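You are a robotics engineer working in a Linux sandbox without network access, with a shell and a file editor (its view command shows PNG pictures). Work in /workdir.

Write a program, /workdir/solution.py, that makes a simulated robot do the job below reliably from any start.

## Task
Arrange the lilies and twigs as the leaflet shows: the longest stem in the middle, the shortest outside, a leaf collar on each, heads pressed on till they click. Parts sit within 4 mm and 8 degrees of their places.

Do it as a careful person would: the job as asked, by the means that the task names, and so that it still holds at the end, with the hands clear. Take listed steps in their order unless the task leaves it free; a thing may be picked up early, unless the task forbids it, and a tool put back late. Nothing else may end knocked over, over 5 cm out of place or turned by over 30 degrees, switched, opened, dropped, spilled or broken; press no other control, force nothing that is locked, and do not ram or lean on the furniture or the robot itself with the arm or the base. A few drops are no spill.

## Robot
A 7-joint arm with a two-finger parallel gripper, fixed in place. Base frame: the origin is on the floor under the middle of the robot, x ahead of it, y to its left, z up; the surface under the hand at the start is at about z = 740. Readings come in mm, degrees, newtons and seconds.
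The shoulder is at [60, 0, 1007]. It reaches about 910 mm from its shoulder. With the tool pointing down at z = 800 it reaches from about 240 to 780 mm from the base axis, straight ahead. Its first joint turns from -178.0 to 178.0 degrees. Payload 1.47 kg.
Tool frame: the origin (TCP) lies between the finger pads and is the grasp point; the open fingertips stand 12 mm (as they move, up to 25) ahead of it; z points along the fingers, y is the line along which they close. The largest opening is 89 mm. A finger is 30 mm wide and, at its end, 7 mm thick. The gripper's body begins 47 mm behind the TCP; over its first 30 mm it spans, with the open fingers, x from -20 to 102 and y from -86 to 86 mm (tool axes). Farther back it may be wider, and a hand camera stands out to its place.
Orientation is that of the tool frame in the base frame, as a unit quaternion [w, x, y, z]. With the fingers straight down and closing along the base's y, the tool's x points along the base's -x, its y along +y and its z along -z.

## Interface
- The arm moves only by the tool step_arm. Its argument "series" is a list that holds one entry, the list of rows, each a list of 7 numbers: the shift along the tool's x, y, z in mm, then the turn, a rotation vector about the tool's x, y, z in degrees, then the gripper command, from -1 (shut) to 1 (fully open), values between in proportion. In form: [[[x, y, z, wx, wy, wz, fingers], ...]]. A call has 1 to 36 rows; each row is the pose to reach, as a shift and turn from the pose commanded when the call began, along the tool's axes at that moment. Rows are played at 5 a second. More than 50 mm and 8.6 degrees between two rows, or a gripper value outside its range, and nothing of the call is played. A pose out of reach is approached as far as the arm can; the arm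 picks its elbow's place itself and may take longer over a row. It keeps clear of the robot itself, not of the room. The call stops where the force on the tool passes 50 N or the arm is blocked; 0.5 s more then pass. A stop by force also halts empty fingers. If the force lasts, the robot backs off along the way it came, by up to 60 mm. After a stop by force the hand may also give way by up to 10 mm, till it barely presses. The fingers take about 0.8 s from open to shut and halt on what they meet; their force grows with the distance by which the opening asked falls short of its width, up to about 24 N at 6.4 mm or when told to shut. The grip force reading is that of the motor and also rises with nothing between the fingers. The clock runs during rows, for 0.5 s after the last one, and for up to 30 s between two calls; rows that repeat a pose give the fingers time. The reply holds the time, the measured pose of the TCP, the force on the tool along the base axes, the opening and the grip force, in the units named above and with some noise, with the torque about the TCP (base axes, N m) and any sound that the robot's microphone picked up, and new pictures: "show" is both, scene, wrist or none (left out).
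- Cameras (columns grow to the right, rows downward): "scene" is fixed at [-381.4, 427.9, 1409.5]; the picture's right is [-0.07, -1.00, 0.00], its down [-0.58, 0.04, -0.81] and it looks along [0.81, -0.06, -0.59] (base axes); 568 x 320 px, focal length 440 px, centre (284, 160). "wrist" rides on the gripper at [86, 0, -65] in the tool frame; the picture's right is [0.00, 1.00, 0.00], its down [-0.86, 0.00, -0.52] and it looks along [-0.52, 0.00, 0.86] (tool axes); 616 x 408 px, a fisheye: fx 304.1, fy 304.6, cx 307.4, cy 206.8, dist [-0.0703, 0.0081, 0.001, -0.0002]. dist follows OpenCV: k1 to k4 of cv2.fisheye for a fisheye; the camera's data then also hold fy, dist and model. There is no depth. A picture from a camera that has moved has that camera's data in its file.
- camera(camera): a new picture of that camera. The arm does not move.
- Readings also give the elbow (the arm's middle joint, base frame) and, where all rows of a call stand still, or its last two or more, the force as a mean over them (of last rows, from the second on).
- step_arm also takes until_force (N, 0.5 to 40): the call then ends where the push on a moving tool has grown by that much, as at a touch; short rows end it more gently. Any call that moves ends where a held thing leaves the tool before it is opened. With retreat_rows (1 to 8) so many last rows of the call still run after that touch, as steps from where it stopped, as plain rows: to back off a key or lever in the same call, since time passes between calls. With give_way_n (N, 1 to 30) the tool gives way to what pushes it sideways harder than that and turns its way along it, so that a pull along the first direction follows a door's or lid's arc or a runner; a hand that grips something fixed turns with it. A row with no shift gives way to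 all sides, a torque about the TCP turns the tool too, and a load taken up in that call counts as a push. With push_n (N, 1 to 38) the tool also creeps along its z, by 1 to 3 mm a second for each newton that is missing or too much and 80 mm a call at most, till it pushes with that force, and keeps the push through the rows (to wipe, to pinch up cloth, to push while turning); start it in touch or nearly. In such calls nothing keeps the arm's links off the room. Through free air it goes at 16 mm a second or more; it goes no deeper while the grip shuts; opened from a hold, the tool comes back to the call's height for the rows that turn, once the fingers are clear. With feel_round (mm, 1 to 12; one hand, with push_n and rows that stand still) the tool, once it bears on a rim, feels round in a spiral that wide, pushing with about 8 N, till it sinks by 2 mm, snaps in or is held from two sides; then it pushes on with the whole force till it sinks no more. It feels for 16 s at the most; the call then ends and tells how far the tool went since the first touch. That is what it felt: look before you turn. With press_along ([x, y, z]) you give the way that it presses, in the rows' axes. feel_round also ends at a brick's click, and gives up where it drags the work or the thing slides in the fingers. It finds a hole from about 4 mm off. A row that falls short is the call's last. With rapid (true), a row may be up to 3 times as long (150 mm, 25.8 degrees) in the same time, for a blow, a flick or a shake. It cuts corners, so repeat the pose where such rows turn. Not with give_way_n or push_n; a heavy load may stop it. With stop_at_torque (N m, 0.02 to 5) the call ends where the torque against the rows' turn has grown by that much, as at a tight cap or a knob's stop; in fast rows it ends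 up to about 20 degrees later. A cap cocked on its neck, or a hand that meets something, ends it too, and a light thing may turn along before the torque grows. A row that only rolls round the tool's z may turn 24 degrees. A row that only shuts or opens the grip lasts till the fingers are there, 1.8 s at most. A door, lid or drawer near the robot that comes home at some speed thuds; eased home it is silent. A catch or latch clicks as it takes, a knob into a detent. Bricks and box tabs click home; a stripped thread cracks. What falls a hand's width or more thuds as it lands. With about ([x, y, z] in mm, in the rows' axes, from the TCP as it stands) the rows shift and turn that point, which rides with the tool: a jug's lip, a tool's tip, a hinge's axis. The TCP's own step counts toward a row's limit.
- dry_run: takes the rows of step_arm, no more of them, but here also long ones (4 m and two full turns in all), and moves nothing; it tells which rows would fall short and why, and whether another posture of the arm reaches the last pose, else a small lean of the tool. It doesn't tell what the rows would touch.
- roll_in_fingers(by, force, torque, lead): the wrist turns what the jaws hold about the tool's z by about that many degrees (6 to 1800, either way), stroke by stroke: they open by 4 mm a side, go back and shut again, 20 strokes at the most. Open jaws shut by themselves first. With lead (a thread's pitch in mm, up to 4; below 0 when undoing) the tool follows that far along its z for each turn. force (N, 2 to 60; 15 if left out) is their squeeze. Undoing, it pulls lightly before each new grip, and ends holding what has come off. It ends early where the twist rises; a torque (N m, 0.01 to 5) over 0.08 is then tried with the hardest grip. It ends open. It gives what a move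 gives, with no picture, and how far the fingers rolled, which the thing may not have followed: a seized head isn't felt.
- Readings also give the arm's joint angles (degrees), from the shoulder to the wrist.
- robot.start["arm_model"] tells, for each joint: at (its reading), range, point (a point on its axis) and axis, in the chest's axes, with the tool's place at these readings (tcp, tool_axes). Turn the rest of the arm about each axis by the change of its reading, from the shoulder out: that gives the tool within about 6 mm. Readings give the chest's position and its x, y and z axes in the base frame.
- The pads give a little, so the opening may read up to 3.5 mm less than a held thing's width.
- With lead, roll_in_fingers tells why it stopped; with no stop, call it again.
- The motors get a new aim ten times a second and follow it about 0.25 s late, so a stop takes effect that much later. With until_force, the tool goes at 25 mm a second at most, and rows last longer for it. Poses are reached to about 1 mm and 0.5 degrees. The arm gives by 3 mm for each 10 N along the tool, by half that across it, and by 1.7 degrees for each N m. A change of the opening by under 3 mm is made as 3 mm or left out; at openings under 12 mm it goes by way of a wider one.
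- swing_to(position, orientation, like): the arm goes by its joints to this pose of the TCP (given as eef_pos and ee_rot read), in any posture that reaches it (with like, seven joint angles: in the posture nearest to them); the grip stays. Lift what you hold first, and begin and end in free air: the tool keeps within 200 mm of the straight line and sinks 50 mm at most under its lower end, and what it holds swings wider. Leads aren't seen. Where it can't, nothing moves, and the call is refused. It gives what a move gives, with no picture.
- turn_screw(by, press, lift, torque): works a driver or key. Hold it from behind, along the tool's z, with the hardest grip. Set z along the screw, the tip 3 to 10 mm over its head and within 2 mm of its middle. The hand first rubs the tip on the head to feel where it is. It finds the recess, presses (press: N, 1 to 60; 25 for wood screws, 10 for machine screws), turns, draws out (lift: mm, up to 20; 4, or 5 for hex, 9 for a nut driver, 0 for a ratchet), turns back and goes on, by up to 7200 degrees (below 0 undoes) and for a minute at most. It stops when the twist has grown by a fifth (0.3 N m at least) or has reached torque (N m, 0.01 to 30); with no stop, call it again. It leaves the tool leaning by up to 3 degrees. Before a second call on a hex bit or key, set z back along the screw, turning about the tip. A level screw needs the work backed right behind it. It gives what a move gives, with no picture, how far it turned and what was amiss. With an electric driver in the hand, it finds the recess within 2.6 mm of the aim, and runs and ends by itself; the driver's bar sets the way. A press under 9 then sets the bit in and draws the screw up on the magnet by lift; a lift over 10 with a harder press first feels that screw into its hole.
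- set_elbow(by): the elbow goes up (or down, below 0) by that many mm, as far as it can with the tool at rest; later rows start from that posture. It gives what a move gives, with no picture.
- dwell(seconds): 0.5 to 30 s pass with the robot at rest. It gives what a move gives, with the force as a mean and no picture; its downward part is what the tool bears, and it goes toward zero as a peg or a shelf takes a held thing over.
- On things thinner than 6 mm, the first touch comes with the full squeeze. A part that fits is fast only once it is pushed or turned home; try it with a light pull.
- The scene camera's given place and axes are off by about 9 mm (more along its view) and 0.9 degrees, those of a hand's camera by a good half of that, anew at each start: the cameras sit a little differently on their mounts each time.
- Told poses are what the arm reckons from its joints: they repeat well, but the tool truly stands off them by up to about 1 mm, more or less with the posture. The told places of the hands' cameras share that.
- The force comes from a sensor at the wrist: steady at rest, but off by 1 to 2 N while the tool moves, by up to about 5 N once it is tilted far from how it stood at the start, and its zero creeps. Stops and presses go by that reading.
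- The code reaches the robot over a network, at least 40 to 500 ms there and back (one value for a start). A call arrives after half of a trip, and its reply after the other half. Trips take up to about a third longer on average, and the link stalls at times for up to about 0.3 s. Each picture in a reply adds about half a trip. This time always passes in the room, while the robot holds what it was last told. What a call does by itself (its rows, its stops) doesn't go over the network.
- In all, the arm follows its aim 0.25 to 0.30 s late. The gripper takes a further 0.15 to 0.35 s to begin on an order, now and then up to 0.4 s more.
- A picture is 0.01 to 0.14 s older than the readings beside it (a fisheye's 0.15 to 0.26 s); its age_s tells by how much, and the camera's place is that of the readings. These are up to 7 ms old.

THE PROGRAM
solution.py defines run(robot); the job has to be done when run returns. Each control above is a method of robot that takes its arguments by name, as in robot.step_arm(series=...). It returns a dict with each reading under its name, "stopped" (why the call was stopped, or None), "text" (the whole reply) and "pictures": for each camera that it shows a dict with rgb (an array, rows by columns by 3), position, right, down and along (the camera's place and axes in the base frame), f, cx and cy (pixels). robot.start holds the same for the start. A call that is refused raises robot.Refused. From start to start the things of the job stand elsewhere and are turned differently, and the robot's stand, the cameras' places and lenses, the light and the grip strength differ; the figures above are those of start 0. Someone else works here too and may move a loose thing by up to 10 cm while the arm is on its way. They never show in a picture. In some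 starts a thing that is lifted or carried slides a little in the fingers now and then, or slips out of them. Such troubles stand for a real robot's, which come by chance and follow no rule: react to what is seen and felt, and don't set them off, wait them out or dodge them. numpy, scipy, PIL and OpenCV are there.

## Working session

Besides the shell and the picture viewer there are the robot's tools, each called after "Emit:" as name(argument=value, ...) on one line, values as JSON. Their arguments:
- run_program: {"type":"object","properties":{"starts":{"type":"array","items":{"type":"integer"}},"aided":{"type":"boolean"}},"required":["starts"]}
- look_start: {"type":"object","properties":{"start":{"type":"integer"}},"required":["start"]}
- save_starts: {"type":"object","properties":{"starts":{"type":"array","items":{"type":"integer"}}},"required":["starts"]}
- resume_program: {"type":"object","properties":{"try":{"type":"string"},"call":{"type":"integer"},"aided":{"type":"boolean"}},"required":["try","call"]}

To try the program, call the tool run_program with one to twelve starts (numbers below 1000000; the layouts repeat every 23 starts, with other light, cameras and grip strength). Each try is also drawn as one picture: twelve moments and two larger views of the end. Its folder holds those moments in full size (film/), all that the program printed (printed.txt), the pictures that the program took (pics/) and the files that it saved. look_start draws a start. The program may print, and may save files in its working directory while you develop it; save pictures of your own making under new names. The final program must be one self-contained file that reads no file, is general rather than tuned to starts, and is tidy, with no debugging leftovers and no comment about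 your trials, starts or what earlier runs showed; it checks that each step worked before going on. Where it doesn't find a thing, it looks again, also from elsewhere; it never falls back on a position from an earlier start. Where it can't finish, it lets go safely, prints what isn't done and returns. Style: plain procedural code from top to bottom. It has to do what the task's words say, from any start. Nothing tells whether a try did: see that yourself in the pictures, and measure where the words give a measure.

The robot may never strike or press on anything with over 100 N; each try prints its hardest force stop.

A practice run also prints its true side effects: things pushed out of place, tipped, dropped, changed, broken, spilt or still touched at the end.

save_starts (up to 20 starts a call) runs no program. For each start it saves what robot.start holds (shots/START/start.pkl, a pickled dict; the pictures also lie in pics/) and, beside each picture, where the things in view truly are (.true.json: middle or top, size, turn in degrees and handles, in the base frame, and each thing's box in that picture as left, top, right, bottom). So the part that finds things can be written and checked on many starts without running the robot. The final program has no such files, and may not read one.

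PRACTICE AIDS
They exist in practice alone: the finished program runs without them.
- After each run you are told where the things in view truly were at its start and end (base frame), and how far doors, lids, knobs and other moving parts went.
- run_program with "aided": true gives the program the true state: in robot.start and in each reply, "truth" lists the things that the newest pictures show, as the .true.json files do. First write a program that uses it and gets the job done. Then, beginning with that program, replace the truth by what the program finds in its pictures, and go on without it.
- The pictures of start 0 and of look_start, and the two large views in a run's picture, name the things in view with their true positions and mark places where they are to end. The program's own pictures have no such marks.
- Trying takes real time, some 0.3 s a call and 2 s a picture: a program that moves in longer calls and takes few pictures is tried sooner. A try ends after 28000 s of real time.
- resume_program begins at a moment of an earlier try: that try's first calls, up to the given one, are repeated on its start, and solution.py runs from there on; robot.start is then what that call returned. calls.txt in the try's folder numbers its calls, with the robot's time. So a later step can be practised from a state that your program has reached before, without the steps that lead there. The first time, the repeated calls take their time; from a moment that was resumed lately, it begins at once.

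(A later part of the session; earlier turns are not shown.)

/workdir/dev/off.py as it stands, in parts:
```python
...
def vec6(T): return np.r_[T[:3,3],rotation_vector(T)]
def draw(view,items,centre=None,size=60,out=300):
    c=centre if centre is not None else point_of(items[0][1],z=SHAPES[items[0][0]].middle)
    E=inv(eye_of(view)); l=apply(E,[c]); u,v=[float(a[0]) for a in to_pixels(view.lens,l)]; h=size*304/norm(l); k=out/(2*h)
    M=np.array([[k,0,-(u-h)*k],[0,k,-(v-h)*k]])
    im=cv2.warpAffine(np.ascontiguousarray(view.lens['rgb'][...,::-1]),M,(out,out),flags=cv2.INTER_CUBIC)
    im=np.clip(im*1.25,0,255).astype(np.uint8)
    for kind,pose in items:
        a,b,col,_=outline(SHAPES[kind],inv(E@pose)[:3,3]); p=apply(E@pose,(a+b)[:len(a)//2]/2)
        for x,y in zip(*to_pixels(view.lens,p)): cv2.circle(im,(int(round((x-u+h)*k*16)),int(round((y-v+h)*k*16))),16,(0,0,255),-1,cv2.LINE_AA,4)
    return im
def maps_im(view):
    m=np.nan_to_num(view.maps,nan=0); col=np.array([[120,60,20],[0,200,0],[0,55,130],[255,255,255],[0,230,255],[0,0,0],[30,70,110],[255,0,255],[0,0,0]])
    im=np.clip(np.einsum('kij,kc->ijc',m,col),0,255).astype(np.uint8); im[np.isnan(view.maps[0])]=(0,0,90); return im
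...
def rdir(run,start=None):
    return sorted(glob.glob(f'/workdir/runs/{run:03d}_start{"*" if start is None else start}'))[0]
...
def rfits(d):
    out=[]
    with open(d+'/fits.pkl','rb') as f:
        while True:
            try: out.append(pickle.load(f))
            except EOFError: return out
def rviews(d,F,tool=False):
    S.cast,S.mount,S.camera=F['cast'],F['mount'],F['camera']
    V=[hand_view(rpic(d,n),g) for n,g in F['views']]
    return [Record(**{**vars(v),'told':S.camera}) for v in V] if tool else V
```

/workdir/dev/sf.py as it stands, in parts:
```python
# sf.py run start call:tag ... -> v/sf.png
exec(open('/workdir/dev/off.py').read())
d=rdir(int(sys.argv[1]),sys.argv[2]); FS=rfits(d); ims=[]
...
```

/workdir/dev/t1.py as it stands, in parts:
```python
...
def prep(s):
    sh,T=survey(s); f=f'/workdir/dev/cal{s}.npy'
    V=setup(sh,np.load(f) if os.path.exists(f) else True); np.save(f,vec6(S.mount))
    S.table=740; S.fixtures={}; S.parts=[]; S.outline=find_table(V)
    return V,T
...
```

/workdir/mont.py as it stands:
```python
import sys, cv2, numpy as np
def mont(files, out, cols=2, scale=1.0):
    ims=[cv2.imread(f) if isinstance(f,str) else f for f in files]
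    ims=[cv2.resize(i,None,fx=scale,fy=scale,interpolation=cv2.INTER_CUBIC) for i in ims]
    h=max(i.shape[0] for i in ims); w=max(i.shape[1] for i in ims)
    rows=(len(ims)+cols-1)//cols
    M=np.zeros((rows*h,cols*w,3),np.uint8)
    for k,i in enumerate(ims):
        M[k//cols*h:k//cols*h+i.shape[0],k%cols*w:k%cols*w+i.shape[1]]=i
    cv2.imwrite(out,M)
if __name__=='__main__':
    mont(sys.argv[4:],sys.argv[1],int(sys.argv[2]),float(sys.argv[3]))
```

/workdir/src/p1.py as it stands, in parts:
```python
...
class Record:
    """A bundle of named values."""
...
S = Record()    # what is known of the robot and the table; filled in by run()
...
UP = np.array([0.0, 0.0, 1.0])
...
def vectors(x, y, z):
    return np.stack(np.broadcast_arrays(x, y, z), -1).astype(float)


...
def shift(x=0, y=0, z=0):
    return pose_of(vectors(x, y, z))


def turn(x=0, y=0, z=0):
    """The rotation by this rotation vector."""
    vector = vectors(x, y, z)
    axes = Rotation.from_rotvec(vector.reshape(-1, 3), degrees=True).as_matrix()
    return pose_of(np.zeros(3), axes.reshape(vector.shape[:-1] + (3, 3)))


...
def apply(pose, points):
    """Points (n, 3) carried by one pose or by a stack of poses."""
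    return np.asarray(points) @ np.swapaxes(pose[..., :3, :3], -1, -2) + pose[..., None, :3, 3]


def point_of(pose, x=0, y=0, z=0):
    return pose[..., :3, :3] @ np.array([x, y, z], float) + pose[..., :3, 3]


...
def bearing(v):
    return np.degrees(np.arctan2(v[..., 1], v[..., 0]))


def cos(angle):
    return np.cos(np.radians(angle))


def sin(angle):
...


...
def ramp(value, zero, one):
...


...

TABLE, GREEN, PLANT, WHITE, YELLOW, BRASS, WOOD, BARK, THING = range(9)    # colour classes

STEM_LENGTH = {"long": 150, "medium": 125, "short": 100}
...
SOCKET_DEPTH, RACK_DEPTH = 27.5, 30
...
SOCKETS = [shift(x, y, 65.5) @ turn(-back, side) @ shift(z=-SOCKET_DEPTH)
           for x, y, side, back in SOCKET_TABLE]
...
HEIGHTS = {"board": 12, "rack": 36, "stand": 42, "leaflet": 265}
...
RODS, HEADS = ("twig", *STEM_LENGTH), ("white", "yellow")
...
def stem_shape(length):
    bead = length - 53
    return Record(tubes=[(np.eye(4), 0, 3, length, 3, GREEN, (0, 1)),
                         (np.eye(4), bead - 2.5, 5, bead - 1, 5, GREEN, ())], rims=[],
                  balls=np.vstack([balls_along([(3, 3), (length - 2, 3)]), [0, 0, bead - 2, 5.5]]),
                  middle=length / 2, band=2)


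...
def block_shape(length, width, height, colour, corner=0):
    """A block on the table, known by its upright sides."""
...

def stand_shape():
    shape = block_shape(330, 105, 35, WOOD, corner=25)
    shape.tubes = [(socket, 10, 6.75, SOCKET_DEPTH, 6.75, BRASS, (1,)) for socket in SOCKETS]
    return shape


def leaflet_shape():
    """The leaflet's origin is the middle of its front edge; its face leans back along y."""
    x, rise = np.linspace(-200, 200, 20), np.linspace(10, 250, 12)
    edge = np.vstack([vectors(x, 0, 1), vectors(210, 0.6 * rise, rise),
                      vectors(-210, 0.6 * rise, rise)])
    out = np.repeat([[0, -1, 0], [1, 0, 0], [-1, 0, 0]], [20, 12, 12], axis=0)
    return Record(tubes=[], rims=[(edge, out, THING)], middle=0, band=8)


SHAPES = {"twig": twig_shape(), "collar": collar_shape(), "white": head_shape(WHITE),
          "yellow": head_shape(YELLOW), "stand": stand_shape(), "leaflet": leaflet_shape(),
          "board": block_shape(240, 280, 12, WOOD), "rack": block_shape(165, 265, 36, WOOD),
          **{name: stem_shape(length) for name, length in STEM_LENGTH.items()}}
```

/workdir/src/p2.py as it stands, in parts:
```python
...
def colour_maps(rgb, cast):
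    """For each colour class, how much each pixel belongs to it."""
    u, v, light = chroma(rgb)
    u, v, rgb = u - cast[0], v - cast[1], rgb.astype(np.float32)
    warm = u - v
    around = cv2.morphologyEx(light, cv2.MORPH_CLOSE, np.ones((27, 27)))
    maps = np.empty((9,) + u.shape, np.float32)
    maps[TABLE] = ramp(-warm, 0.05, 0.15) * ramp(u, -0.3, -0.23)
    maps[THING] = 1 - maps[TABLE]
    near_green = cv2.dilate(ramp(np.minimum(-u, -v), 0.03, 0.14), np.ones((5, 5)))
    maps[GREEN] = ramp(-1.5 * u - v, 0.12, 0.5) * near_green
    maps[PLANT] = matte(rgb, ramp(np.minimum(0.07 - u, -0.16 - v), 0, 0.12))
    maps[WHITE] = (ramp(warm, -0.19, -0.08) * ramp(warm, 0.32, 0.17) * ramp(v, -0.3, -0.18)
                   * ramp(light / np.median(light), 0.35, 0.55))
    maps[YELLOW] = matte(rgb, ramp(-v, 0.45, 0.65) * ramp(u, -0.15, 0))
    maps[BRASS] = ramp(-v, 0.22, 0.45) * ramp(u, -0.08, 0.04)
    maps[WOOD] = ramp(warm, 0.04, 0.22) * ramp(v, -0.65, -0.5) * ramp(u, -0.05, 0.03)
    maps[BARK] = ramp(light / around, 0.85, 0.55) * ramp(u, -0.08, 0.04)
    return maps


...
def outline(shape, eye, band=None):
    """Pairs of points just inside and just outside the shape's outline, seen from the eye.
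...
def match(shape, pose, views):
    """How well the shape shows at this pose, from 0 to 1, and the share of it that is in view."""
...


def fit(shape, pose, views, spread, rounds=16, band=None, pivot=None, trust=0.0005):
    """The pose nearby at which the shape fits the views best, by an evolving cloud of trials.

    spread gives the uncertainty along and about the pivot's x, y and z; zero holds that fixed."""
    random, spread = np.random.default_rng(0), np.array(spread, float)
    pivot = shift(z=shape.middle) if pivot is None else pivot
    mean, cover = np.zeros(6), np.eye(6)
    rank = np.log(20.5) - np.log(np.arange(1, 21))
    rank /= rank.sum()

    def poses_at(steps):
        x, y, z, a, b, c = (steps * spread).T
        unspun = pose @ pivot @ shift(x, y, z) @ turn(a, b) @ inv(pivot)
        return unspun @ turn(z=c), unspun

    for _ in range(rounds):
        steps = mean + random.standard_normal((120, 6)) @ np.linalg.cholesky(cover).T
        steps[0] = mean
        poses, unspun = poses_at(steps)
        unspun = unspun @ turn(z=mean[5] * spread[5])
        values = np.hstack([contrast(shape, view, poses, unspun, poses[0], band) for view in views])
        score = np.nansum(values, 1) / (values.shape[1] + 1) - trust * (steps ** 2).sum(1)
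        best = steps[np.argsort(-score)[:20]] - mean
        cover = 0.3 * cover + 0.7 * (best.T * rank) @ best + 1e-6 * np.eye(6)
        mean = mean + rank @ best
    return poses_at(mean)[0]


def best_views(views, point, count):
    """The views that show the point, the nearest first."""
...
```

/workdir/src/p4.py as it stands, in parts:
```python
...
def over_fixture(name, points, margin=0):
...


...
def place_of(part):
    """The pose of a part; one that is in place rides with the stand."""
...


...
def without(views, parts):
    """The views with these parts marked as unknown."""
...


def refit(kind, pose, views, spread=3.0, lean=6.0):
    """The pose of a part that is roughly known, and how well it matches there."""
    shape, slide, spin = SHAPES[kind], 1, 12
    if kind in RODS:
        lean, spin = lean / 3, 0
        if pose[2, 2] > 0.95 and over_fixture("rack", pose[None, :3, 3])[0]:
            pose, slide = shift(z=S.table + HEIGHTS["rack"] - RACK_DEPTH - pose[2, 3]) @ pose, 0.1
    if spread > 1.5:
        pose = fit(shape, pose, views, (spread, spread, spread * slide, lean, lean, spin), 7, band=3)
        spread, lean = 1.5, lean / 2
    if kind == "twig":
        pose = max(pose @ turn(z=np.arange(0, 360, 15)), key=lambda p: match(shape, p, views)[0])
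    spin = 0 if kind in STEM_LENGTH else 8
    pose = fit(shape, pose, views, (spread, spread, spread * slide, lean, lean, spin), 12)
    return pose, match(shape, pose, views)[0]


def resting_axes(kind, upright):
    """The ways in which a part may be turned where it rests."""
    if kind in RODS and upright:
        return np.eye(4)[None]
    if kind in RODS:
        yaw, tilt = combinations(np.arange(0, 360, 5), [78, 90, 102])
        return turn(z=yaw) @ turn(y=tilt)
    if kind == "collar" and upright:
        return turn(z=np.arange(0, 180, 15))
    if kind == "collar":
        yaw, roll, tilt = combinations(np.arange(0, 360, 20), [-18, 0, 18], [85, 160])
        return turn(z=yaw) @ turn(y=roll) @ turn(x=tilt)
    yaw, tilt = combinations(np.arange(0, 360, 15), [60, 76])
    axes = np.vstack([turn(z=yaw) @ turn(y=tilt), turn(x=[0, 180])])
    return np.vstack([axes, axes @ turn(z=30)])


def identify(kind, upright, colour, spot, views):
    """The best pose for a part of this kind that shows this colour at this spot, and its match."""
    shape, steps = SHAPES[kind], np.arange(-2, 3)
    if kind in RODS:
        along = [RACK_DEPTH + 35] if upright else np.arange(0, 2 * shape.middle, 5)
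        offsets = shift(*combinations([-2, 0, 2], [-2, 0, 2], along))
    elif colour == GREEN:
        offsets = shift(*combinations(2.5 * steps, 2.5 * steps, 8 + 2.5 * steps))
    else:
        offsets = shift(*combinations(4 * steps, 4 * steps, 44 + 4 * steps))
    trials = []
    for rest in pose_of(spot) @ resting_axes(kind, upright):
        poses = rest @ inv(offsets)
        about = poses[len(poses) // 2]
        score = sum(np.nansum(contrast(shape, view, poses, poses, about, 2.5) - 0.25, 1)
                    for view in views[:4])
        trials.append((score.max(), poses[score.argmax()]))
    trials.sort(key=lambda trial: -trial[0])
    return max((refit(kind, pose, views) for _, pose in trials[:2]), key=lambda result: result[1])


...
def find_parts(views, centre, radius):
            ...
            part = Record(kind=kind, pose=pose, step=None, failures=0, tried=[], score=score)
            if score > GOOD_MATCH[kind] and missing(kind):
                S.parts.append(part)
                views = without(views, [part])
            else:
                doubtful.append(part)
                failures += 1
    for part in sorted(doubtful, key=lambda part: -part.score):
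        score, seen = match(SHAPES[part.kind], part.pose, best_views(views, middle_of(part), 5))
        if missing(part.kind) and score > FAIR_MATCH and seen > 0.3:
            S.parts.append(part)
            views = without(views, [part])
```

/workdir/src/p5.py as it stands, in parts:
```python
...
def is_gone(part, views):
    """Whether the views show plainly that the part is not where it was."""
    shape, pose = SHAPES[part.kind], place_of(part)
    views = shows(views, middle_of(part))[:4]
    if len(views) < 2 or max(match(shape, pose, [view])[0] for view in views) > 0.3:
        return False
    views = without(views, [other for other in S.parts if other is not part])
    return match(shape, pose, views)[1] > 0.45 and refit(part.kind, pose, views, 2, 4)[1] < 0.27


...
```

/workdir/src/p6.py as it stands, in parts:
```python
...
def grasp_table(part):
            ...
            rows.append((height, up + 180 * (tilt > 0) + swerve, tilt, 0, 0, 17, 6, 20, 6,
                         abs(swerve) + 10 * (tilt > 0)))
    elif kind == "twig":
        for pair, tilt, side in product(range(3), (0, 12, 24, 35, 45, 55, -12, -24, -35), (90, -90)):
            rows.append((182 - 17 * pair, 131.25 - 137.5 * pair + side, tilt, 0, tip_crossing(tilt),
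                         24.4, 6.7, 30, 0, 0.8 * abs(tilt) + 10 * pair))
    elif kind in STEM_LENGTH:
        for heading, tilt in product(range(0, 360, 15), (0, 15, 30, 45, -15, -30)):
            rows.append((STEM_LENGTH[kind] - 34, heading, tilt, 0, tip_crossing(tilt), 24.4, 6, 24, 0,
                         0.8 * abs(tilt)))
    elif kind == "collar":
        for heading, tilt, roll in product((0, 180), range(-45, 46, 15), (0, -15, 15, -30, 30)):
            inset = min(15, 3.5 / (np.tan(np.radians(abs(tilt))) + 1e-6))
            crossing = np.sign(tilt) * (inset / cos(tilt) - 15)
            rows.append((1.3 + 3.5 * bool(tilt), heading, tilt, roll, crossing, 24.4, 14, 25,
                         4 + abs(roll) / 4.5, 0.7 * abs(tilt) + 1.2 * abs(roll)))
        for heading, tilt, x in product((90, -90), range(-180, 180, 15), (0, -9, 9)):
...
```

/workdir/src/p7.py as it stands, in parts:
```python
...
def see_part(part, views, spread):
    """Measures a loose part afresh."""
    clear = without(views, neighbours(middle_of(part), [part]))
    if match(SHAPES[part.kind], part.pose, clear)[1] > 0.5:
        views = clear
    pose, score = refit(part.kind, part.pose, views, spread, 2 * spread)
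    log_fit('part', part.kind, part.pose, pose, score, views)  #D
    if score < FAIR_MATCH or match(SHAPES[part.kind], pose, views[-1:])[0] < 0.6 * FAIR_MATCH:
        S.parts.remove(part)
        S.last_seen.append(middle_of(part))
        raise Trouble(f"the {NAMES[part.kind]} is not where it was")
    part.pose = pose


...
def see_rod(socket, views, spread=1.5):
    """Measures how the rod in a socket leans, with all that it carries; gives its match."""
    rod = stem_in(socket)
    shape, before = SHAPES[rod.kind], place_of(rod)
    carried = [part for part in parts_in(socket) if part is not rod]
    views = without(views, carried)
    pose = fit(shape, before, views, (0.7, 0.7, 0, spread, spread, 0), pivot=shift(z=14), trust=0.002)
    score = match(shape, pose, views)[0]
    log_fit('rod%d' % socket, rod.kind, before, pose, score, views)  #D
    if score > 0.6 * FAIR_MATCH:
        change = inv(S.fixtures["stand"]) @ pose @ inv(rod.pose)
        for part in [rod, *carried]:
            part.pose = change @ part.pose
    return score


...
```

View /workdir/v/sf.png

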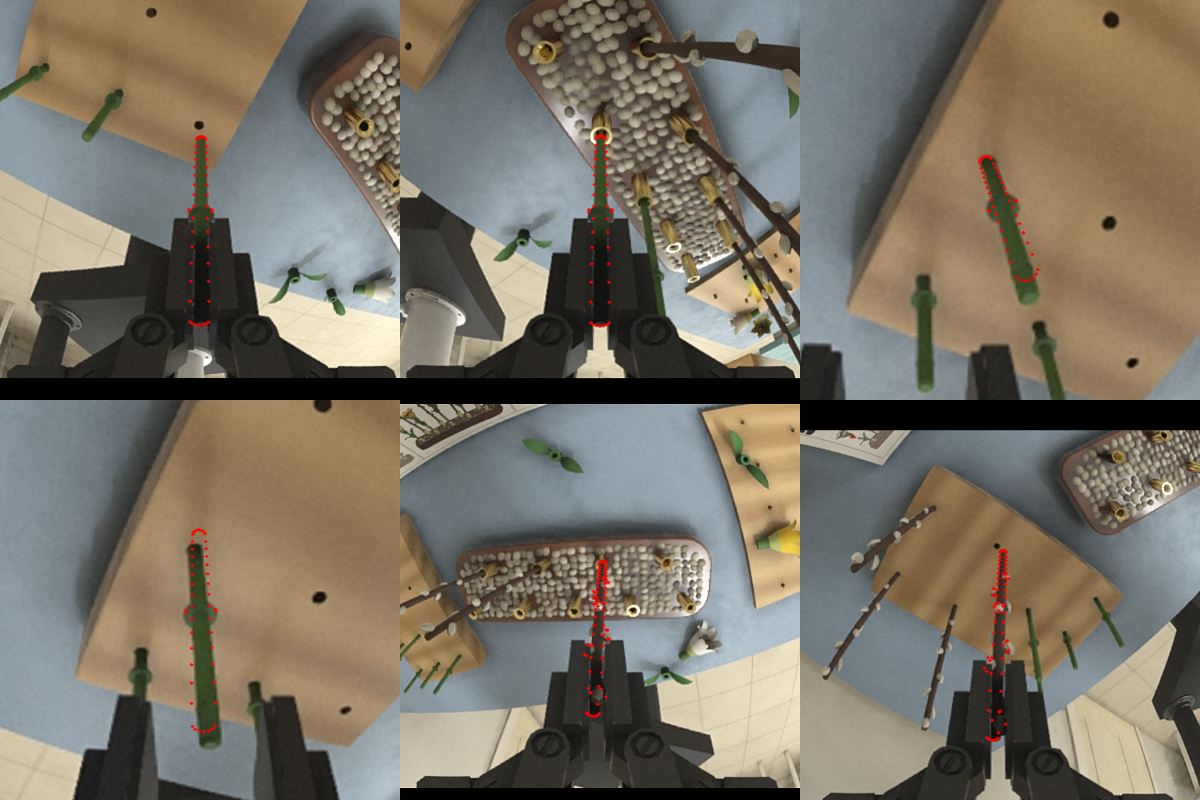

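```bash
cd /workdir; python - <<'E'
p=open('src/p1.py').read()
p=p.replace("(np.eye(4), bead - 2.5, 5, bead - 1, 5, GREEN, ())], rims=[],","(np.eye(4), bead - 2.8, 5.3, bead - 1.2, 5.3, GREEN, (0, 1))], rims=[],")
p+='''

@cache
def sunk_shape(kind):
    """What shows of a rod whose foot is in the rack or in a socket."""
    shape, (frame, _, *rest, _) = SHAPES[kind], SHAPES[kind].tubes[0]
    return Record(**{**vars(shape), "tubes": [(frame, RACK_DEPTH + 3, *rest, (1,)), *shape.tubes[1:]]})


def shape_at(kind, pose):
    return sunk_shape(kind) if kind in RODS and pose[2, 2] > 0.9 else SHAPES[kind]
'''
open('src/p1.py','w').write(p)
p=open('src/p2.py').read()
p=p.replace('''        score = np.nansum(values, 1) / (values.shape[1] + 1) - trust * (steps ** 2).sum(1)
''','''        usual = np.nansum(values) / (np.isfinite(values).sum() + 1)
        score = np.nansum(values - usual, 1) / (np.isfinite(values[0]).sum() + 10)
        score -= trust * (steps ** 2).sum(1)
''')
open('src/p2.py','w').write(p)
p=open('src/p4.py').read()
a=p.index("    shape, slide, spin = SHAPES[kind], 1, 12"); b=p.index("def resting_axes")
p=p[:a]+'''    shape, slide, trust = shape_at(kind, pose), 1, 0.0005
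    if shape is not SHAPES[kind] and over_fixture("rack", pose[None, :3, 3])[0]:
        x, y, _ = point_of(pose, z=shape.middle + 15)
        pose = shift(x, y, S.table + HEIGHTS["rack"] - RACK_DEPTH) @ turn(z=bearing(pose[:3, 0]))
        slide, lean = 0, 0.6
    elif kind in RODS:
        lean /= 3
    if spread > 1.5:
        spin = 0 if kind in RODS else 12
        pose = fit(shape, pose, views, (spread, spread, spread * slide, lean, lean, spin), 7, band=3)
        spread, lean = 1.5, lean / 2 if slide else lean
    if kind == "twig":
        pose = max(pose @ turn(z=np.arange(0, 360, 15)), key=lambda p: match(shape, p, views)[0])
    spin = 0 if kind in STEM_LENGTH else 8
    pose = fit(shape, pose, views, (spread, spread, spread * slide, lean, lean, spin), 12,
               trust=trust if slide else 0.003)
    return pose, match(shape, pose, views)[0]


'''+p[b:]
p=p.replace("shape, steps = SHAPES[kind], np.arange(-2, 3)","shape, steps = shape_at(kind, resting_axes(kind, upright)[0]), np.arange(-2, 3)")
p=p.replace("score, seen = match(SHAPES[part.kind], part.pose, best_views","score, seen = match(shape_at(part.kind, part.pose), part.pose, best_views")
open('src/p4.py','w').write(p)
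p=open('src/p5.py').read()
p=p.replace("shape, pose = SHAPES[part.kind], place_of(part)\n","pose = place_of(part)\n    shape = shape_at(part.kind, pose)\n")
open('src/p5.py','w').write(p)
p=open('src/p6.py').read()
p=p.replace("STEM_LENGTH[kind] - 34, heading","STEM_LENGTH[kind] - 28, heading")
open('src/p6.py','w').write(p)
p=open('src/p7.py').read()
p=p.replace("if match(SHAPES[part.kind], part.pose, clear)[1] > 0.5:","shape = shape_at(part.kind, part.pose)\n    if match(shape, part.pose, clear)[1] > 0.5:").replace("match(SHAPES[part.kind], pose, views[-1:])","match(shape, pose, views[-1:])")
p=p.replace("shape, before = SHAPES[rod.kind], place_of(rod)","shape, before = sunk_shape(rod.kind), place_of(rod)")
open('src/p7.py','w').write(p)
p=open('dev/off.py').read()
p=p.replace("outline(SHAPES[kind],inv","outline(shape_at(kind,pose) if pose[2,3]>700 else SHAPES[kind],inv")
open('dev/off.py','w').write(p)
E
cat > dev/t9.py <<'E'
exec(open('/workdir/dev/off.py').read())
def err(F,kind,pose):
    c={'twig':106.5,'collar':15.3,'white':31.5,'yellow':31.5,'stand':33}.get(kind) or STEM_LENGTH[kind]/2
    p=point_of(pose,z=c); t=min([t for t in F['truth'] if kind in t['name']],key=lambda t:norm(p-t['centre']))
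    return '%s t%.0f/%s'%(np.round(p-t['centre'],1),np.degrees(np.arccos(min(1,pose[2,2]))),t['tilt'])
def world(F):
    S.table=740; S.fixtures=F['fixtures']; S.parts=[Record(kind=k,pose=p if s is None else inv(S.fixtures['stand'])@p,step=s) for k,p,s in F['parts']]
if __name__=='__main__':
  d=rdir(int(sys.argv[1]),sys.argv[2])
  for F in rfits(d):
    if not F['tag'].startswith(sys.argv[3]): continue
    V=rviews(d,F); k=F['kind']; world(F)
    if F['tag']=='part' and k in RODS:
        pose,sc=refit(k,F['before'],V,3 if len(V)==2 else 1); print(F['call'],k,err(F,k,F['after']),'->',err(F,k,pose),'%.2f'%sc)
    if F['tag']=='stand':
        V=without(V,[p for p in S.parts if p.step is not None])
        pose=fit(SHAPES['stand'],F['before'],V,(1.5,1.5,0,0,0,.5),trust=.002); print(F['call'],err(F,k,F['after']),'->',err(F,k,pose),'%.1f'%bearing(pose[:3,0]),np.array(match(SHAPES['stand'],pose,V)))
E
export OMP_NUM_THREADS=1; python dev/t9.py 18 0 part & python dev/t9.py 18 0 stand > /tmp/o; wait; cat /tmp/o
```

```text
30 twig [-0.3 -0.7  0.6] t2/1 -> [-0.3 -0.8  0.5] t1/1 0.77
33 twig [-0.5 -0.7  0.5] t2/1 -> [-0.2 -0.7  0.5] t1/1 0.75
55 twig [ 0.2 -1.1  1.1] t2/1 -> [ 0.3 -1.2  0.5] t1/1 0.69
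58 twig [-0.1 -0.9  0.6] t2/1 -> [ 0.2 -1.   0.5] t1/1 0.68
82 twig [-0.2 -0.9  0.5] t1/1 -> [ 0.2 -0.9  0.5] t1/1 0.67
85 twig [-0.3 -0.5  0.5] t1/1 -> [ 0.4 -0.7  0.5] t1/1 0.65
109 twig [ 0.  -1.2  0.9] t1/1 -> [ 0.2 -1.   0.5] t1/1 0.63
112 twig [-0.8  0.5  0.5] t2/1 -> [0.2 0.4 0.5] t1/1 0.46
115 twig [ 0.1 -1.3  0.6] t1/1 -> [ 0.1 -0.9  0.5] t1/1 0.64
118 twig [ 0.  -1.1  0.5] t1/1 -> [ 0.1 -1.   0.5] t1/1 0.56
141 long [ 1.4 -2.3  0.5] t8/0 -> [ 1.2 -1.2  0. ] t1/0 0.78
144 long [ 1.3 -2.3 -0.6] t7/0 -> [ 1.1 -1.2  0. ] t1/0 0.77
166 medium [ 0.5 -0.7  0.8] t1/0 -> [ 0.6 -0.4  0.5] t1/0 0.79
169 medium [ 0.3 -0.8  0.5] t2/0 -> [ 0.5 -0.5  0.5] t1/0 0.78
190 medium [ 1.1 -2.7  0.6] t10/0 -> [ 1.1 -1.8  0.5] t0/0 0.77
193 medium [ 1.2 -3.1 -0.3] t9/0 -> [ 1.  -1.7  0.5] t0/0 0.76
219 short [ 1.1 -0.4  0.3] t1/0 -> [ 1.1 -0.3  0. ] t1/0 0.79
222 short [ 1.2 -0.6 -0.1] t2/0 -> [ 1.3 -0.5  0. ] t1/0 0.78
250 short [ 0.8 -1.5  0.4] t3/0 -> [ 1.  -0.5  0. ] t1/0 0.78
253 short [ 0.5 -1.9 -0. ] t3/0 -> [ 1.  -0.7  0. ] t1/0 0.78
43 [1.  1.1 0. ] t0/0 -> [1.  1.1 0. ] t0/0 -60.3 [0.55 1.  ]
70 [ 1.1 -0.2  0. ] t0/0 -> [ 1.2 -0.5  0. ] t0/0 -60.1 [0.53 0.84]
96 [ 1.3 -0.3  0. ] t0/0 -> [ 1.8 -0.3  0. ] t0/0 -60.3 [0.47 0.72]
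128 [ 1.8 -1.   0. ] t0/0 -> [ 2.2 -1.4  0. ] t0/0 -60.2 [0.57 0.6 ]
154 [ 1.2 -0.5  0. ] t0/0 -> [ 1.8 -0.   0. ] t0/0 -60.0 [0.55 0.62]
178 [-0.1  1.8  0. ] t0/0 -> [0.  1.8 0. ] t0/0 -60.2 [0.55 0.47]
206 [0.5 0.3 0. ] t0/0 -> [ 0.9 -0.6  0. ] t0/0 -59.7 [0.68 0.36]
238 [ 0.1 -0.4  0. ] t0/0 -> [-0.1 -0.6  0. ] t0/0 -60.7 [0.5  0.27]
264 [ 0.7 -0.5  0. ] t0/0 -> [0.4 0.1 0. ] t0/0 -60.4 [0.43 0.23]
292 [ 3.7 -1.6  0. ] t0/0 -> [ 4.5 -1.1  0. ] t0/0 -60.1 [0.48 0.19]
321 [ 1.6 -2.6  0. ] t0/0 -> [4.1 3.7 0. ] t0/0 -60.1 [0.41 0.2 ]
358 [ 0.6 -1.   0. ] t0/0 -> [ 0.8 -0.5  0. ] t0/0 -60.2 [0.53 0.19]
392 [-0.4  0.3  0. ] t0/0 -> [-0.3 -0.9  0. ] t0/0 -60.1 [0.41 0.17]
396 [-0.2 -0.8  0. ] t0/0 -> [-0.3 -1.4  0. ] t0/0 -59.8 [0.4  0.17]
400 [-0.3  0.4  0. ] t0/0 -> [-0.4  0.3  0. ] t0/0 -60.0 [0.41 0.16]
404 [-0.4 -1.2  0. ] t0/0 -> [-0.3 -1.2  0. ] t0/0 -59.8 [0.4  0.16]
```

```bash
cd /workdir; cat > dev/t10.py <<'E'
exec(open('/workdir/dev/t9.py').read().split("if __name__")[0])
sh=Record(tubes=SHAPES['stand'].tubes,rims=[],middle=0,band=2)
d=rdir(int(sys.argv[1]),sys.argv[2]); FS=[F for F in rfits(d) if F['tag']=='stand']; P=FS[0]['before']; print(vec6(P))
for F in FS:
    V=rviews(d,F); world(F)
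    pose=fit(sh,P,V,(3,3,0,0,0,1),trust=.002); off=P@shift(5,-4)@turn(z=1)
    p2=fit(sh,fit(sh,off,V,(4,4,0,0,0,1.5),8,band=3),V,(1,1,0,0,0,.5))
    print(F['call'],err(F,'stand',pose),'%.1f'%bearing(pose[:3,0]),np.array(match(sh,pose,V)),'%.2f %.2f'%(match(sh,P,V)[0],match(sh,off,V)[0]),err(F,'stand',p2),'whole %.2f %.2f'%(match(SHAPES['stand'],P,V)[0],match(SHAPES['stand'],P@shift(30,30),V)[0]))
E
OMP_NUM_THREADS=1 python dev/t10.py 18 0;  ./lg 18 0 9 11 | grep -v "^plan" | grep -v "fit part.*score 0.[5-9]"
```

```text
[419.95 328.71 740.     0.     0.   -60.34]
43 [1.8 2.2 0. ] t0/0 -60.0 [0.49 1.  ] 0.43 0.15 [1.8 2.2 0. ] t0/0 whole 0.55 -0.03
70 [1.6 2.4 0. ] t0/0 -59.9 [0.43 1.  ] 0.38 0.13 [1.7 2.4 0. ] t0/0 whole 0.47 -0.02
96 [3.7 0.2 0. ] t0/0 -59.9 [0.43 1.  ] 0.34 0.12 [3.7 0.2 0. ] t0/0 whole 0.42 -0.00
128 [ 4.6 -1.9  0. ] t0/0 -59.7 [0.43 0.92] 0.31 0.10 [ 4.6 -1.9  0. ] t0/0 whole 0.45 0.00
154 [ 2.1 -0.   0. ] t0/0 -60.0 [0.37 1.  ] 0.33 0.09 [ 2.1 -0.   0. ] t0/0 whole 0.41 -0.00
178 [0.3 1.8 0. ] t0/0 -60.3 [0.43 0.97] 0.39 0.09 [0.3 1.8 0. ] t0/0 whole 0.44 -0.00
206 [ 1.4 -1.9  0. ] t0/0 -59.9 [0.39 0.92] 0.28 0.21 [ 1.5 -1.9  0. ] t0/0 whole 0.41 0.01
238 [0.7 1.7 0. ] t0/0 -60.0 [0.23 1.  ] 0.22 0.06 [0.7 1.8 0. ] t0/0 whole 0.27 0.01
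264 [ 4.  -3.5  0. ] t0/0 -60.0 [0.29 1.  ] 0.20 0.14 [ 4.2 -3.7  0. ] t0/0 whole 0.33 0.01
292 [-1.6  1.5  0. ] t0/0 -60.0 [0.4  0.98] 0.31 0.10 [-1.7  1.7  0. ] t0/0 whole 0.38 -0.01
321 [-0.3 -3.   0. ] t0/0 -59.1 [0.41 1.  ] 0.26 0.38 [-0.3 -3.1  0. ] t0/0 whole 0.40 -0.02
358 [0.6 1.  0. ] t0/0 -60.1 [0.35 1.  ] 0.35 0.08 [0.6 1.  0. ] t0/0 whole 0.36 -0.02
392 [-0.1 -0.8  0. ] t0/0 -59.8 [0.43 1.  ] 0.33 0.21 [-0.1 -0.8  0. ] t0/0 whole 0.39 -0.00
396 [-0.3 -1.1  0. ] t0/0 -59.7 [0.43 1.  ] 0.32 0.21 [-0.3 -1.2  0. ] t0/0 whole 0.39 -0.01
400 [-0.1 -0.7  0. ] t0/0 -59.6 [0.43 1.  ] 0.35 0.21 [-0.1 -0.7  0. ] t0/0 whole 0.42 -0.00
404 [-0.5 -1.1  0. ] t0/0 -59.6 [0.44 1.  ] 0.32 0.21 [-0.5 -1.2  0. ] t0/0 whole 0.39 0.00
=== step 9 ('collar', 0, 55) call 273
gap 14.0 14.0 [-0.2 -0.9 0.5 0.2 -0. -0.2]
 fit load collar #287 p107 d [0.6 -0.5 -0.3 1.8 0.1 -0.8] score 0.55 0.40 ERR [-0.3 -1.4 1.1] tilt 2/0 yaw 121/-59.0
 fit stand stand #292 p109 d [2.4 2.1 0. 0. 0. 0.1] score 0.41 0.21 
 fit load collar #292 p109 d [0. -0.1 0. -0.1 -0.1 -0.1] score 0.61 0.61 ERR [-1. 0.9 1.3] tilt 11/9 yaw -5/176.0
 fit rod0 short #292 p109 d [1.9 3.2 0.1 2.6 -4.4 -0. ] score 0.66 ERR [2.9 -0.6 -0. ] tilt 13/10 yaw -30/-71.0
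 fit load collar #294 p110 d [0.1 -0.1 -0.1 -0.1 0.1 -0. ] score 0.59 0.38 ERR [-1.2 1.9 1.5] tilt 13/12 yaw -4/176.0
 fit rod0 short #294 p110 d [0.2 0.8 0. 0.4 -0.1 -0. ] score 0.63 ERR [3.2 -0.3 -0.1] tilt 13/10 yaw -30/-71.0
engage (0, 0) False height 3.1 of 52.5 [-1.9, -0.9, 1.3]
 fit rod0 short #301 p112 d [0.2 0.6 0. -0.6 -0.6 0. ] score 0.40 ERR [3.6 0.9 -0.2] tilt 14/11 yaw -30/-71.0
 fit placed collar #301 p112 d [-2.6 -0.2 2.6 -0.5 3.3 0.3] score 0.75 0.16 ERR [0.3 0.6 1.4] tilt 12/11 yaw -4/176.0
=== step 10 ('collar', 4, 125) call 301
gap 14.4 14.0 [0.3 0.3 0.2 0. -0. -0.2]
 fit load collar #316 p116 d [-0.3 -0.7 0.2 0.7 0.5 1.4] score 0.67 0.69 ERR [1.5 0.1 1.4] tilt 2/1 yaw 27/-154.0
 fit stand stand #321 p118 d [-0.1 -2.4 0. 0. 0. 0.6] score 0.35 0.25 
 fit load collar #321 p118 d [-1.5 -0.2 0.2 -0.1 -3. -1.4] score 0.70 0.65 ERR [-0.9 -0.2 1.8] tilt 12/13 yaw -117/63.0
 fit rod4 short #321 p118 d [-2. -0.4 0. 1.7 -1.1 -0. ] score 0.59 ERR [0. -1.7 0.5] tilt 12/13 yaw -60/-102.0
 fit load collar #323 p119 d [0.1 -0.1 0.1 0.3 -0.1 -0.4] score 0.61 0.59 ERR [-1.7 -0.2 1.8] tilt 12/12 yaw -117/64.0
 fit rod4 short #323 p119 d [-0.9 0.1 0. 0.1 0.6 -0. ] score 0.57 ERR [-0.2 -1.3 0.6] tilt 12/13 yaw -60/-102.0
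engage (0, 0) False height 1.2 of 52.5 [-0.7, -0.4, 1.5]
 fit rod4 short #330 p121 d [-1.1 1.8 0. 3.5 2.8 0. ] score 0.35 ERR [-0.7 -3.1 0.2] tilt 16/13 yaw -60/-98.0
 fit placed collar #330 p121 d [-1.1 0.2 1.9 0.1 -2.5 1.7] score 0.68 1.59 ERR [-0.7 -2.3 1.6] tilt 14/13 yaw -115/65.0
=== step 11 ('collar', 1, 115) call 330
fixture doubt stand 0.28481942604022276 0.47890818858560796
gap 14.4 14.0 [-0.4 0.1 -0.2 -0. 0.2 0.1]
 fit load collar #352 p129 d [0.8 -0.6 -0.8 0.6 0.8 0.4] score 0.68 0.70 ERR [-0.4 0.1 1.2] tilt 2/0 yaw 68/68.0
 fit stand stand #358 p131 d [-1.8 -0. 0. 0. 0. -0. ] score 0.50 0.21 
 fit load collar #358 p131 d [-0.4 -0.2 -0.5 -0.6 0.3 0.2] score 0.69 0.67 ERR [0.6 -1. 0.2] tilt 7/7 yaw -125/-125.0
 fit rod1 medium #358 p131 d [-2.2 0.9 0. -0.7 0.6 -0. ] score 0.72 ERR [0.1 -1.5 0.2] tilt 7/6 yaw 15/-25.0
 fit load collar #360 p132 d [-0.4 -0.1 -0.4 -0.5 0.5 -0.1] score 0.72 0.74 ERR [0.5 -0.4 -0.3] tilt 7/6 yaw -126/-126.0
 fit rod1 medium #360 p132 d [-0.3 0.2 0. 0.1 0.1 -0. ] score 0.72 ERR [-0.1 -1.4 0.2] tilt 7/6 yaw 15/-25.0
engage (0, 0) False height 1.0 of 52.5 [-0.7, -0.4, 0.6]
 fit rod1 medium #367 p134 d [0.5 -0.3 0. -0.6 -0.3 0. ] score 0.71 ERR [-0. -2.1 0.2] tilt 7/6 yaw 15/-25.0
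 fit placed collar #367 p134 d [-0.6 0.4 2.1 -0. 0.6 -0.1] score 0.76 -0.29 ERR [0.3 -0.8 1.4] tilt 7/6 yaw -126/-126.0
```

```bash
cd /workdir; cat > dev/t11.py <<'E'
exec(open('/workdir/dev/t9.py').read().split("if __name__")[0])
d=rdir(18,0); FS=[F for F in rfits(d) if F['tag']=='stand']; P=shift(419.5,327.6,740)@turn(z=-60); rows=[]
for F,ks in ((FS[0],(5,6,0,2,4,8)),(FS[3],(8,4,3,2,1,0)),(FS[5],(1,0,3,4,5,7))):
    v=rviews(d,F)[0]; r1=[];r2=[]
    m=Record(**vars(v)); m.lens=dict(v.lens); m.lens['rgb']=(np.nan_to_num(v.maps[BRASS])[...,None]*[200,200,200]).astype(np.uint8)
    for k in ks:
        c=point_of(P@SOCKETS[k],z=22)
        r1.append(draw(v,[('stand',P)],c,18,200)); r2.append(draw(m,[('stand',P)],c,18,200))
    rows+=[np.hstack(r1),np.hstack(r2)]
cv2.imwrite('v/a.png',np.vstack(rows))
E
python dev/t11.py
```

```text
(no output)
```

View /workdir/v/a.png

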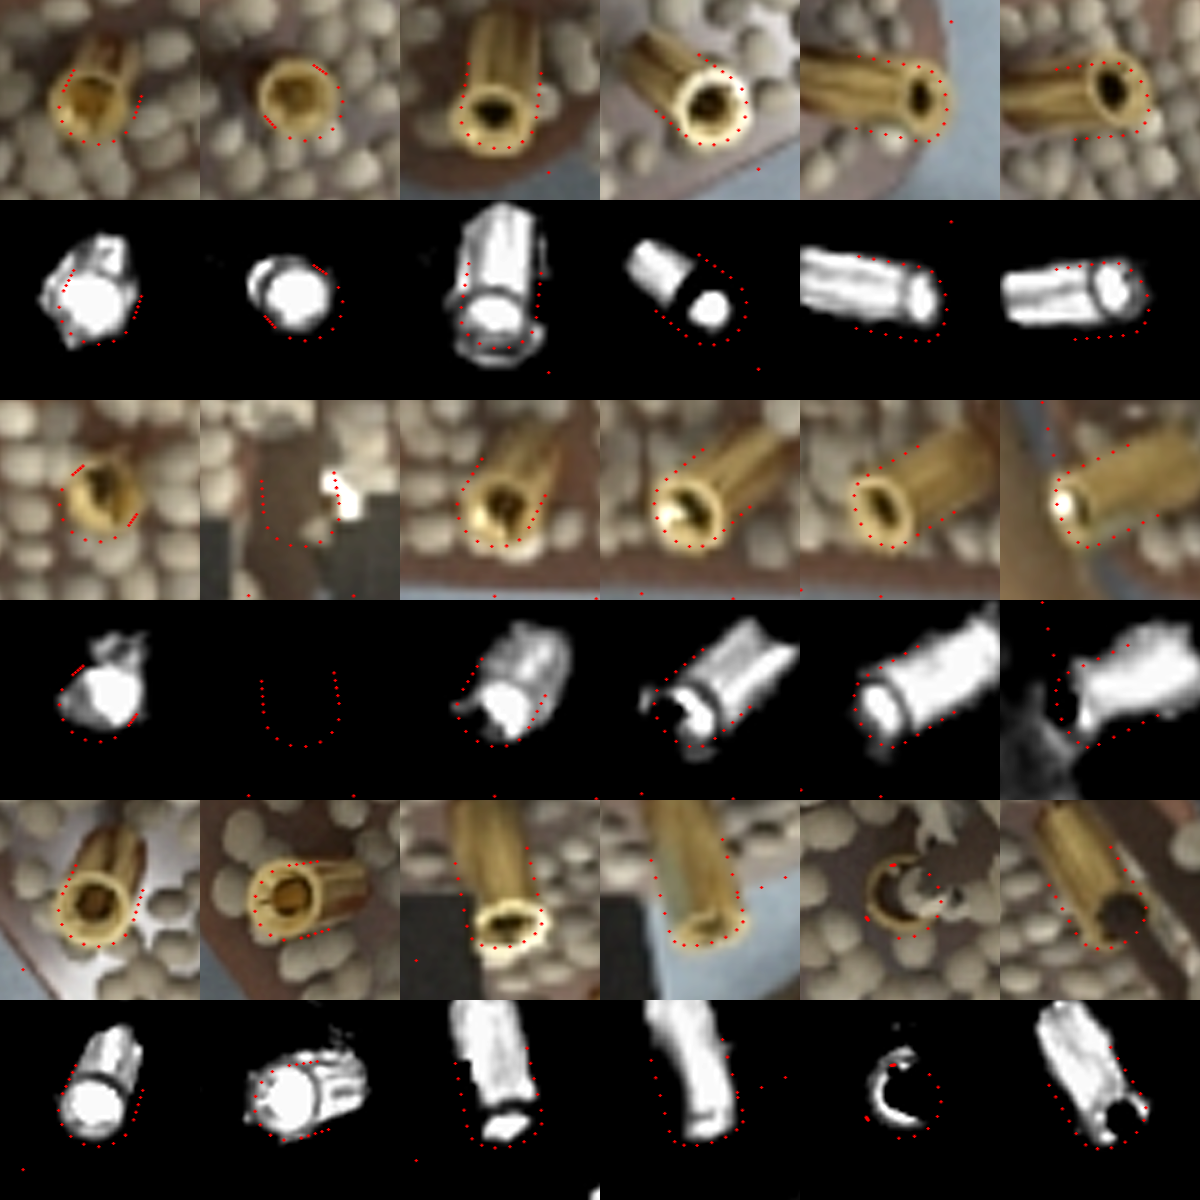

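```bash
cd /workdir; python - <<'E'
p=open('src/p1.py').read()
p=p.replace("BARK, THING = range(9)    # colour classes","BARK, THING, LIGHT = range(10)    # colour classes")
a=p.index("def stand_shape"); b=p.index("def leaflet_shape")
p=p[:a]+'''def sockets_shape(sockets):
    """Brass tubes, each with a bright lip round a dark hole."""
    angle = np.arange(0, 360, 30)
    ring = vectors(cos(angle), sin(angle), 0)
    lip, out = np.vstack([7 * ring, 4 * ring]) + SOCKET_DEPTH * UP, np.vstack([ring, -ring])
    return Record(tubes=[(socket, 8, 6.3, 23, 6.3, BRASS, ()) for socket in sockets],
                  rims=[(apply(socket, lip), out, LIGHT) for socket in sockets], middle=0, band=1.4)


def stand_shape():
    shape = block_shape(330, 105, 35, WOOD, corner=25)
    shape.tubes = [(socket, 8, 6.3, 25, 6.3, BRASS, ()) for socket in SOCKETS]
    return shape


'''+p[b:]
open('src/p1.py','w').write(p)
p=open('src/p2.py').read()
p=p.replace("np.empty((9,) + u.shape","np.empty((10,) + u.shape").replace("    return maps\n","    maps[LIGHT] = ramp(light / np.median(light), 0.3, 1.6)\n    return maps\n")
open('src/p2.py','w').write(p)
p=open('dev/off.py').read()
p=p.replace("[255,0,255],[0,0,0]])","[255,0,255],[0,0,0],[0,0,0]])")
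open('dev/off.py','w').write(p)
E
cat > dev/t10.py <<'E'
exec(open('/workdir/dev/t9.py').read().split("if __name__")[0])
sh=sockets_shape(SOCKETS)
d=rdir(int(sys.argv[1]),sys.argv[2]); FS=[F for F in rfits(d) if F['tag']=='stand'][:13]; P=FS[0]['before']; print(vec6(P)); R=[]
for F in FS:
    V=rviews(d,F); world(F)
    pose=fit(sh,P,V,(2,2,0,0,0,.5),trust=.002); off=P@shift(5,-4)@turn(z=1)
    p2=fit(sh,fit(sh,off,V,(4,4,0,0,0,1.5),8,band=3),V,(1,1,1,0,0,.5))
    R.append([vec6(inv(pose@k)@fit(sockets_shape([np.eye(4)]),pose@k,V,(1,1,0,0,0,0),trust=.01))[:2] for k in SOCKETS])
    print(F['call'],err(F,'stand',pose),'%.1f'%bearing(pose[:3,0]),np.array(match(sh,pose,V)),'%.2f %.2f'%(match(sh,P,V)[0],match(sh,off,V)[0]),err(F,'stand',p2),'whole %.2f'%(match(SHAPES['stand'],P,V)[0]))
print(np.median(R,0).T, np.std(R,0).T)
E
OMP_NUM_THREADS=1 python dev/t10.py 18 0 >/tmp/o & OMP_NUM_THREADS=1 python dev/t10.py 18 1; wait; cat /tmp/o
```

```text
[ 460.38 -106.72  740.      0.      0.    -88.8 ]
45 [1.1 0.6 0. ] t0/0 -88.7 [0.28 1.  ] 0.27 0.09 [1.6 0.9 1.6] t0/0 whole 0.52
92 [0.9 0.7 0. ] t0/0 -88.7 [0.23 1.  ] 0.22 0.08 [1.6 0.9 1.7] t0/0 whole 0.47
122 [ 0.9 -0.3  0. ] t0/0 -89.0 [0.26 1.  ] 0.25 0.07 [ 1.6 -0.7  1.9] t0/0 whole 0.51
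154 [ 0.5 -1.3  0. ] t0/0 -88.9 [0.19 1.  ] 0.17 0.04 [ 1.  -1.9  1.4] t0/0 whole 0.43
[[-0.68 -0.3   0.26  0.4   0.42 -0.31 -0.2  -0.01  0.1 ]
 [-0.17 -0.31 -0.58 -0.27 -0.34  0.43  0.34  0.27  0.43]] [[0.34 0.25 0.29 0.25 0.38 0.1  0.25 0.23 0.3 ]
 [0.15 0.26 0.24 0.24 0.18 0.21 0.39 0.18 0.09]]
[419.95 328.71 740.     0.     0.   -60.34]
43 [1.4 0.8 0. ] t0/0 -60.0 [0.34 1.  ] 0.32 0.09 [1.7 1.3 1.5] t0/0 whole 0.54
70 [1.3 0.8 0. ] t0/0 -59.9 [0.29 1.  ] 0.27 0.09 [1.6 1.3 1.2] t0/0 whole 0.50
96 [ 2.1 -0.5  0. ] t0/0 -60.0 [0.25 1.  ] 0.18 0.06 [ 2.9 -0.3  2. ] t0/0 whole 0.44
128 [ 1.9 -1.1  0. ] t0/0 -60.1 [0.24 0.93] 0.17 0.04 [ 2.8 -1.4  2. ] t0/0 whole 0.52
154 [ 1.3 -0.7  0. ] t0/0 -60.0 [0.27 1.  ] 0.18 0.07 [ 1.5 -0.5  1.3] t0/0 whole 0.45
178 [0.7 0.8 0. ] t0/0 -59.8 [0.26 0.98] 0.24 0.07 [0.4 1.6 2.1] t0/0 whole 0.50
206 [ 1.3 -1.8  0. ] t0/0 -60.3 [0.22 0.92] 0.15 0.09 [ 1.5 -2.1  1.5] t0/0 whole 0.51
238 [0.6 1.  0. ] t0/0 -60.0 [0.2 1. ] 0.18 0.08 [0.5 1.8 1.7] t0/0 whole 0.32
264 [ 2.  -1.9  0. ] t0/0 -60.3 [0.19 1.  ] 0.13 0.08 [ 2.4 -2.5  1.6] t0/0 whole 0.40
292 [-0.5  1.2  0. ] t0/0 -60.0 [0.23 0.97] 0.21 0.04 [-2.1  2.2  2.3] t0/0 whole 0.45
321 [ 0.8 -1.5  0. ] t0/0 -60.0 [0.21 1.  ] 0.16 0.16 [ 0.8 -2.4  0.7] t0/0 whole 0.48
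358 [ 1.1 -0.1  0. ] t0/0 -60.2 [0.23 1.  ] 0.22 0.08 [0.9 0.4 1.4] t0/0 whole 0.47
392 [ 0.  -0.6  0. ] t0/0 -59.8 [0.24 1.  ] 0.19 0.10 [-0.2 -1.   1.3] t0/0 whole 0.49
[[-0.36 -0.53  0.1   0.54  0.46 -0.53 -0.16  0.19  0.51]
 [-0.11 -0.33 -0.54 -0.44 -0.13  0.35  0.44  0.36  0.51]] [[0.35 0.29 0.33 0.39 0.43 0.43 0.52 0.43 0.31]
 [0.48 0.26 0.38 0.16 0.36 0.29 0.38 0.22 0.38]]
```

```bash
cd /workdir; grep world runs/018*/log.txt | cut -c1-150; cat > dev/t12.py <<'E'
exec(open('/workdir/dev/t1.py').read().split("NAME=")[0])
R=[]; one=sockets_shape([np.eye(4)]); one.tubes=[]
for s in map(int,sys.argv[1:]):
    V,T=prep(s); st=[x for x in T if 'stand' in x['name']][0]
    P=shift(*st['centre'][:2],740)@turn(z=st['yaw']); V=best_views(V,P[:3,3],7)
    Q=fit(sockets_shape(SOCKETS),P,V,(1,1,1,0,0,.5)); P2=Q.copy(); P2[2,3]=740
    m=np.array([point_of(inv(P2)@fit(one,Q@k,V,(1,1,1,0,0,0)),z=27.5) for k in SOCKETS]); R.append(m)
    print(s,vec6(inv(P)@Q),'%.2f'%match(sockets_shape(SOCKETS),Q,V)[0])
print(np.median(R,0).T); print(np.std(R,0).T)
E
OMP_NUM_THREADS=1 python dev/t12.py 0 1 2 3 4 5 6 7 >/tmp/o & OMP_NUM_THREADS=1 python dev/t12.py 8 9 10 11 12 13 14 15; wait; cat /tmp/o
```

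```text
runs/018_start0/log.txt:world call 26 t 75.9 mount [0.91, 1.39, 5.73, 0.16, 0.07, -0.25] table 740 {} stand [419.9 328.7 740.    0.    0.  -60.3]
runs/018_start1/log.txt:world call 28 t 73.1 mount [4.24, 2.91, -3.26, 0.27, 0.17, -0.1] table 740 {'short': 1} stand [ 460.4 -106.7  740.     0.     
8 [-1.61  1.27 -1.35  0.    0.    0.41] 0.21
9 [-0.05  0.66 -0.38  0.    0.    0.04] 0.28
10 [-0.01  0.22 -0.84  0.    0.   -0.07] 0.28
11 [ 0.49  0.62 -1.39  0.    0.   -0.66] 0.25
12 [ 0.47  0.9  -1.35  0.    0.   -0.28] 0.26
13 [ 0.02  0.59 -1.41  0.    0.    0.26] 0.26
14 [-0.04  0.58 -1.79  0.    0.   -0.16] 0.27
15 [-1.04  0.51 -1.55  0.    0.   -0.07] 0.22
[[-132.53  -66.26    0.27   66.64  133.01 -103.32  -35.05   35.57  103.55]
 [ -22.66  -22.6   -22.64  -22.76  -22.65   30.47   30.69   30.69   30.71]
 [  63.31   63.06   62.9    63.02   63.63   63.31   62.79   62.76   63.33]]
[[0.21 0.13 0.21 0.09 0.22 0.18 0.23 0.25 0.36]
 [0.19 0.14 0.15 0.13 0.13 0.22 0.17 0.22 0.2 ]
 [0.51 0.43 0.56 0.36 0.57 0.37 0.21 0.29 0.46]]
0 [ 0.42  0.82 -0.71  0.    0.    0.01] 0.28
1 [-0.35  0.32 -0.94  0.    0.    0.27] 0.24
2 [-0.79  1.02 -1.3   0.    0.   -0.39] 0.22
3 [-0.24  0.02 -0.72  0.    0.    0.01] 0.24
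4 [ 0.13  0.45 -0.73  0.    0.    0.2 ] 0.28
5 [ 0.35  0.51 -1.06  0.    0.   -0.51] 0.25
6 [-0.37 -0.08 -1.45  0.    0.   -0.3 ] 0.26
7 [ 0.82  0.95 -0.37  0.    0.    0.03] 0.22
[[-132.73  -66.33    0.01   66.46  132.65 -103.38  -35.37   34.96  103.45]
 [ -22.8   -22.79  -22.81  -22.87  -22.58   30.38   30.58   30.59   30.69]
 [  63.94   63.5    63.33   63.5    63.81   63.73   63.16   63.26   63.63]]
[[0.25 0.17 0.18 0.21 0.2  0.18 0.27 0.34 0.17]
 [0.38 0.31 0.28 0.2  0.16 0.25 0.24 0.31 0.22]
 [0.24 0.48 0.33 0.43 0.56 0.46 0.31 0.45 0.53]]
```

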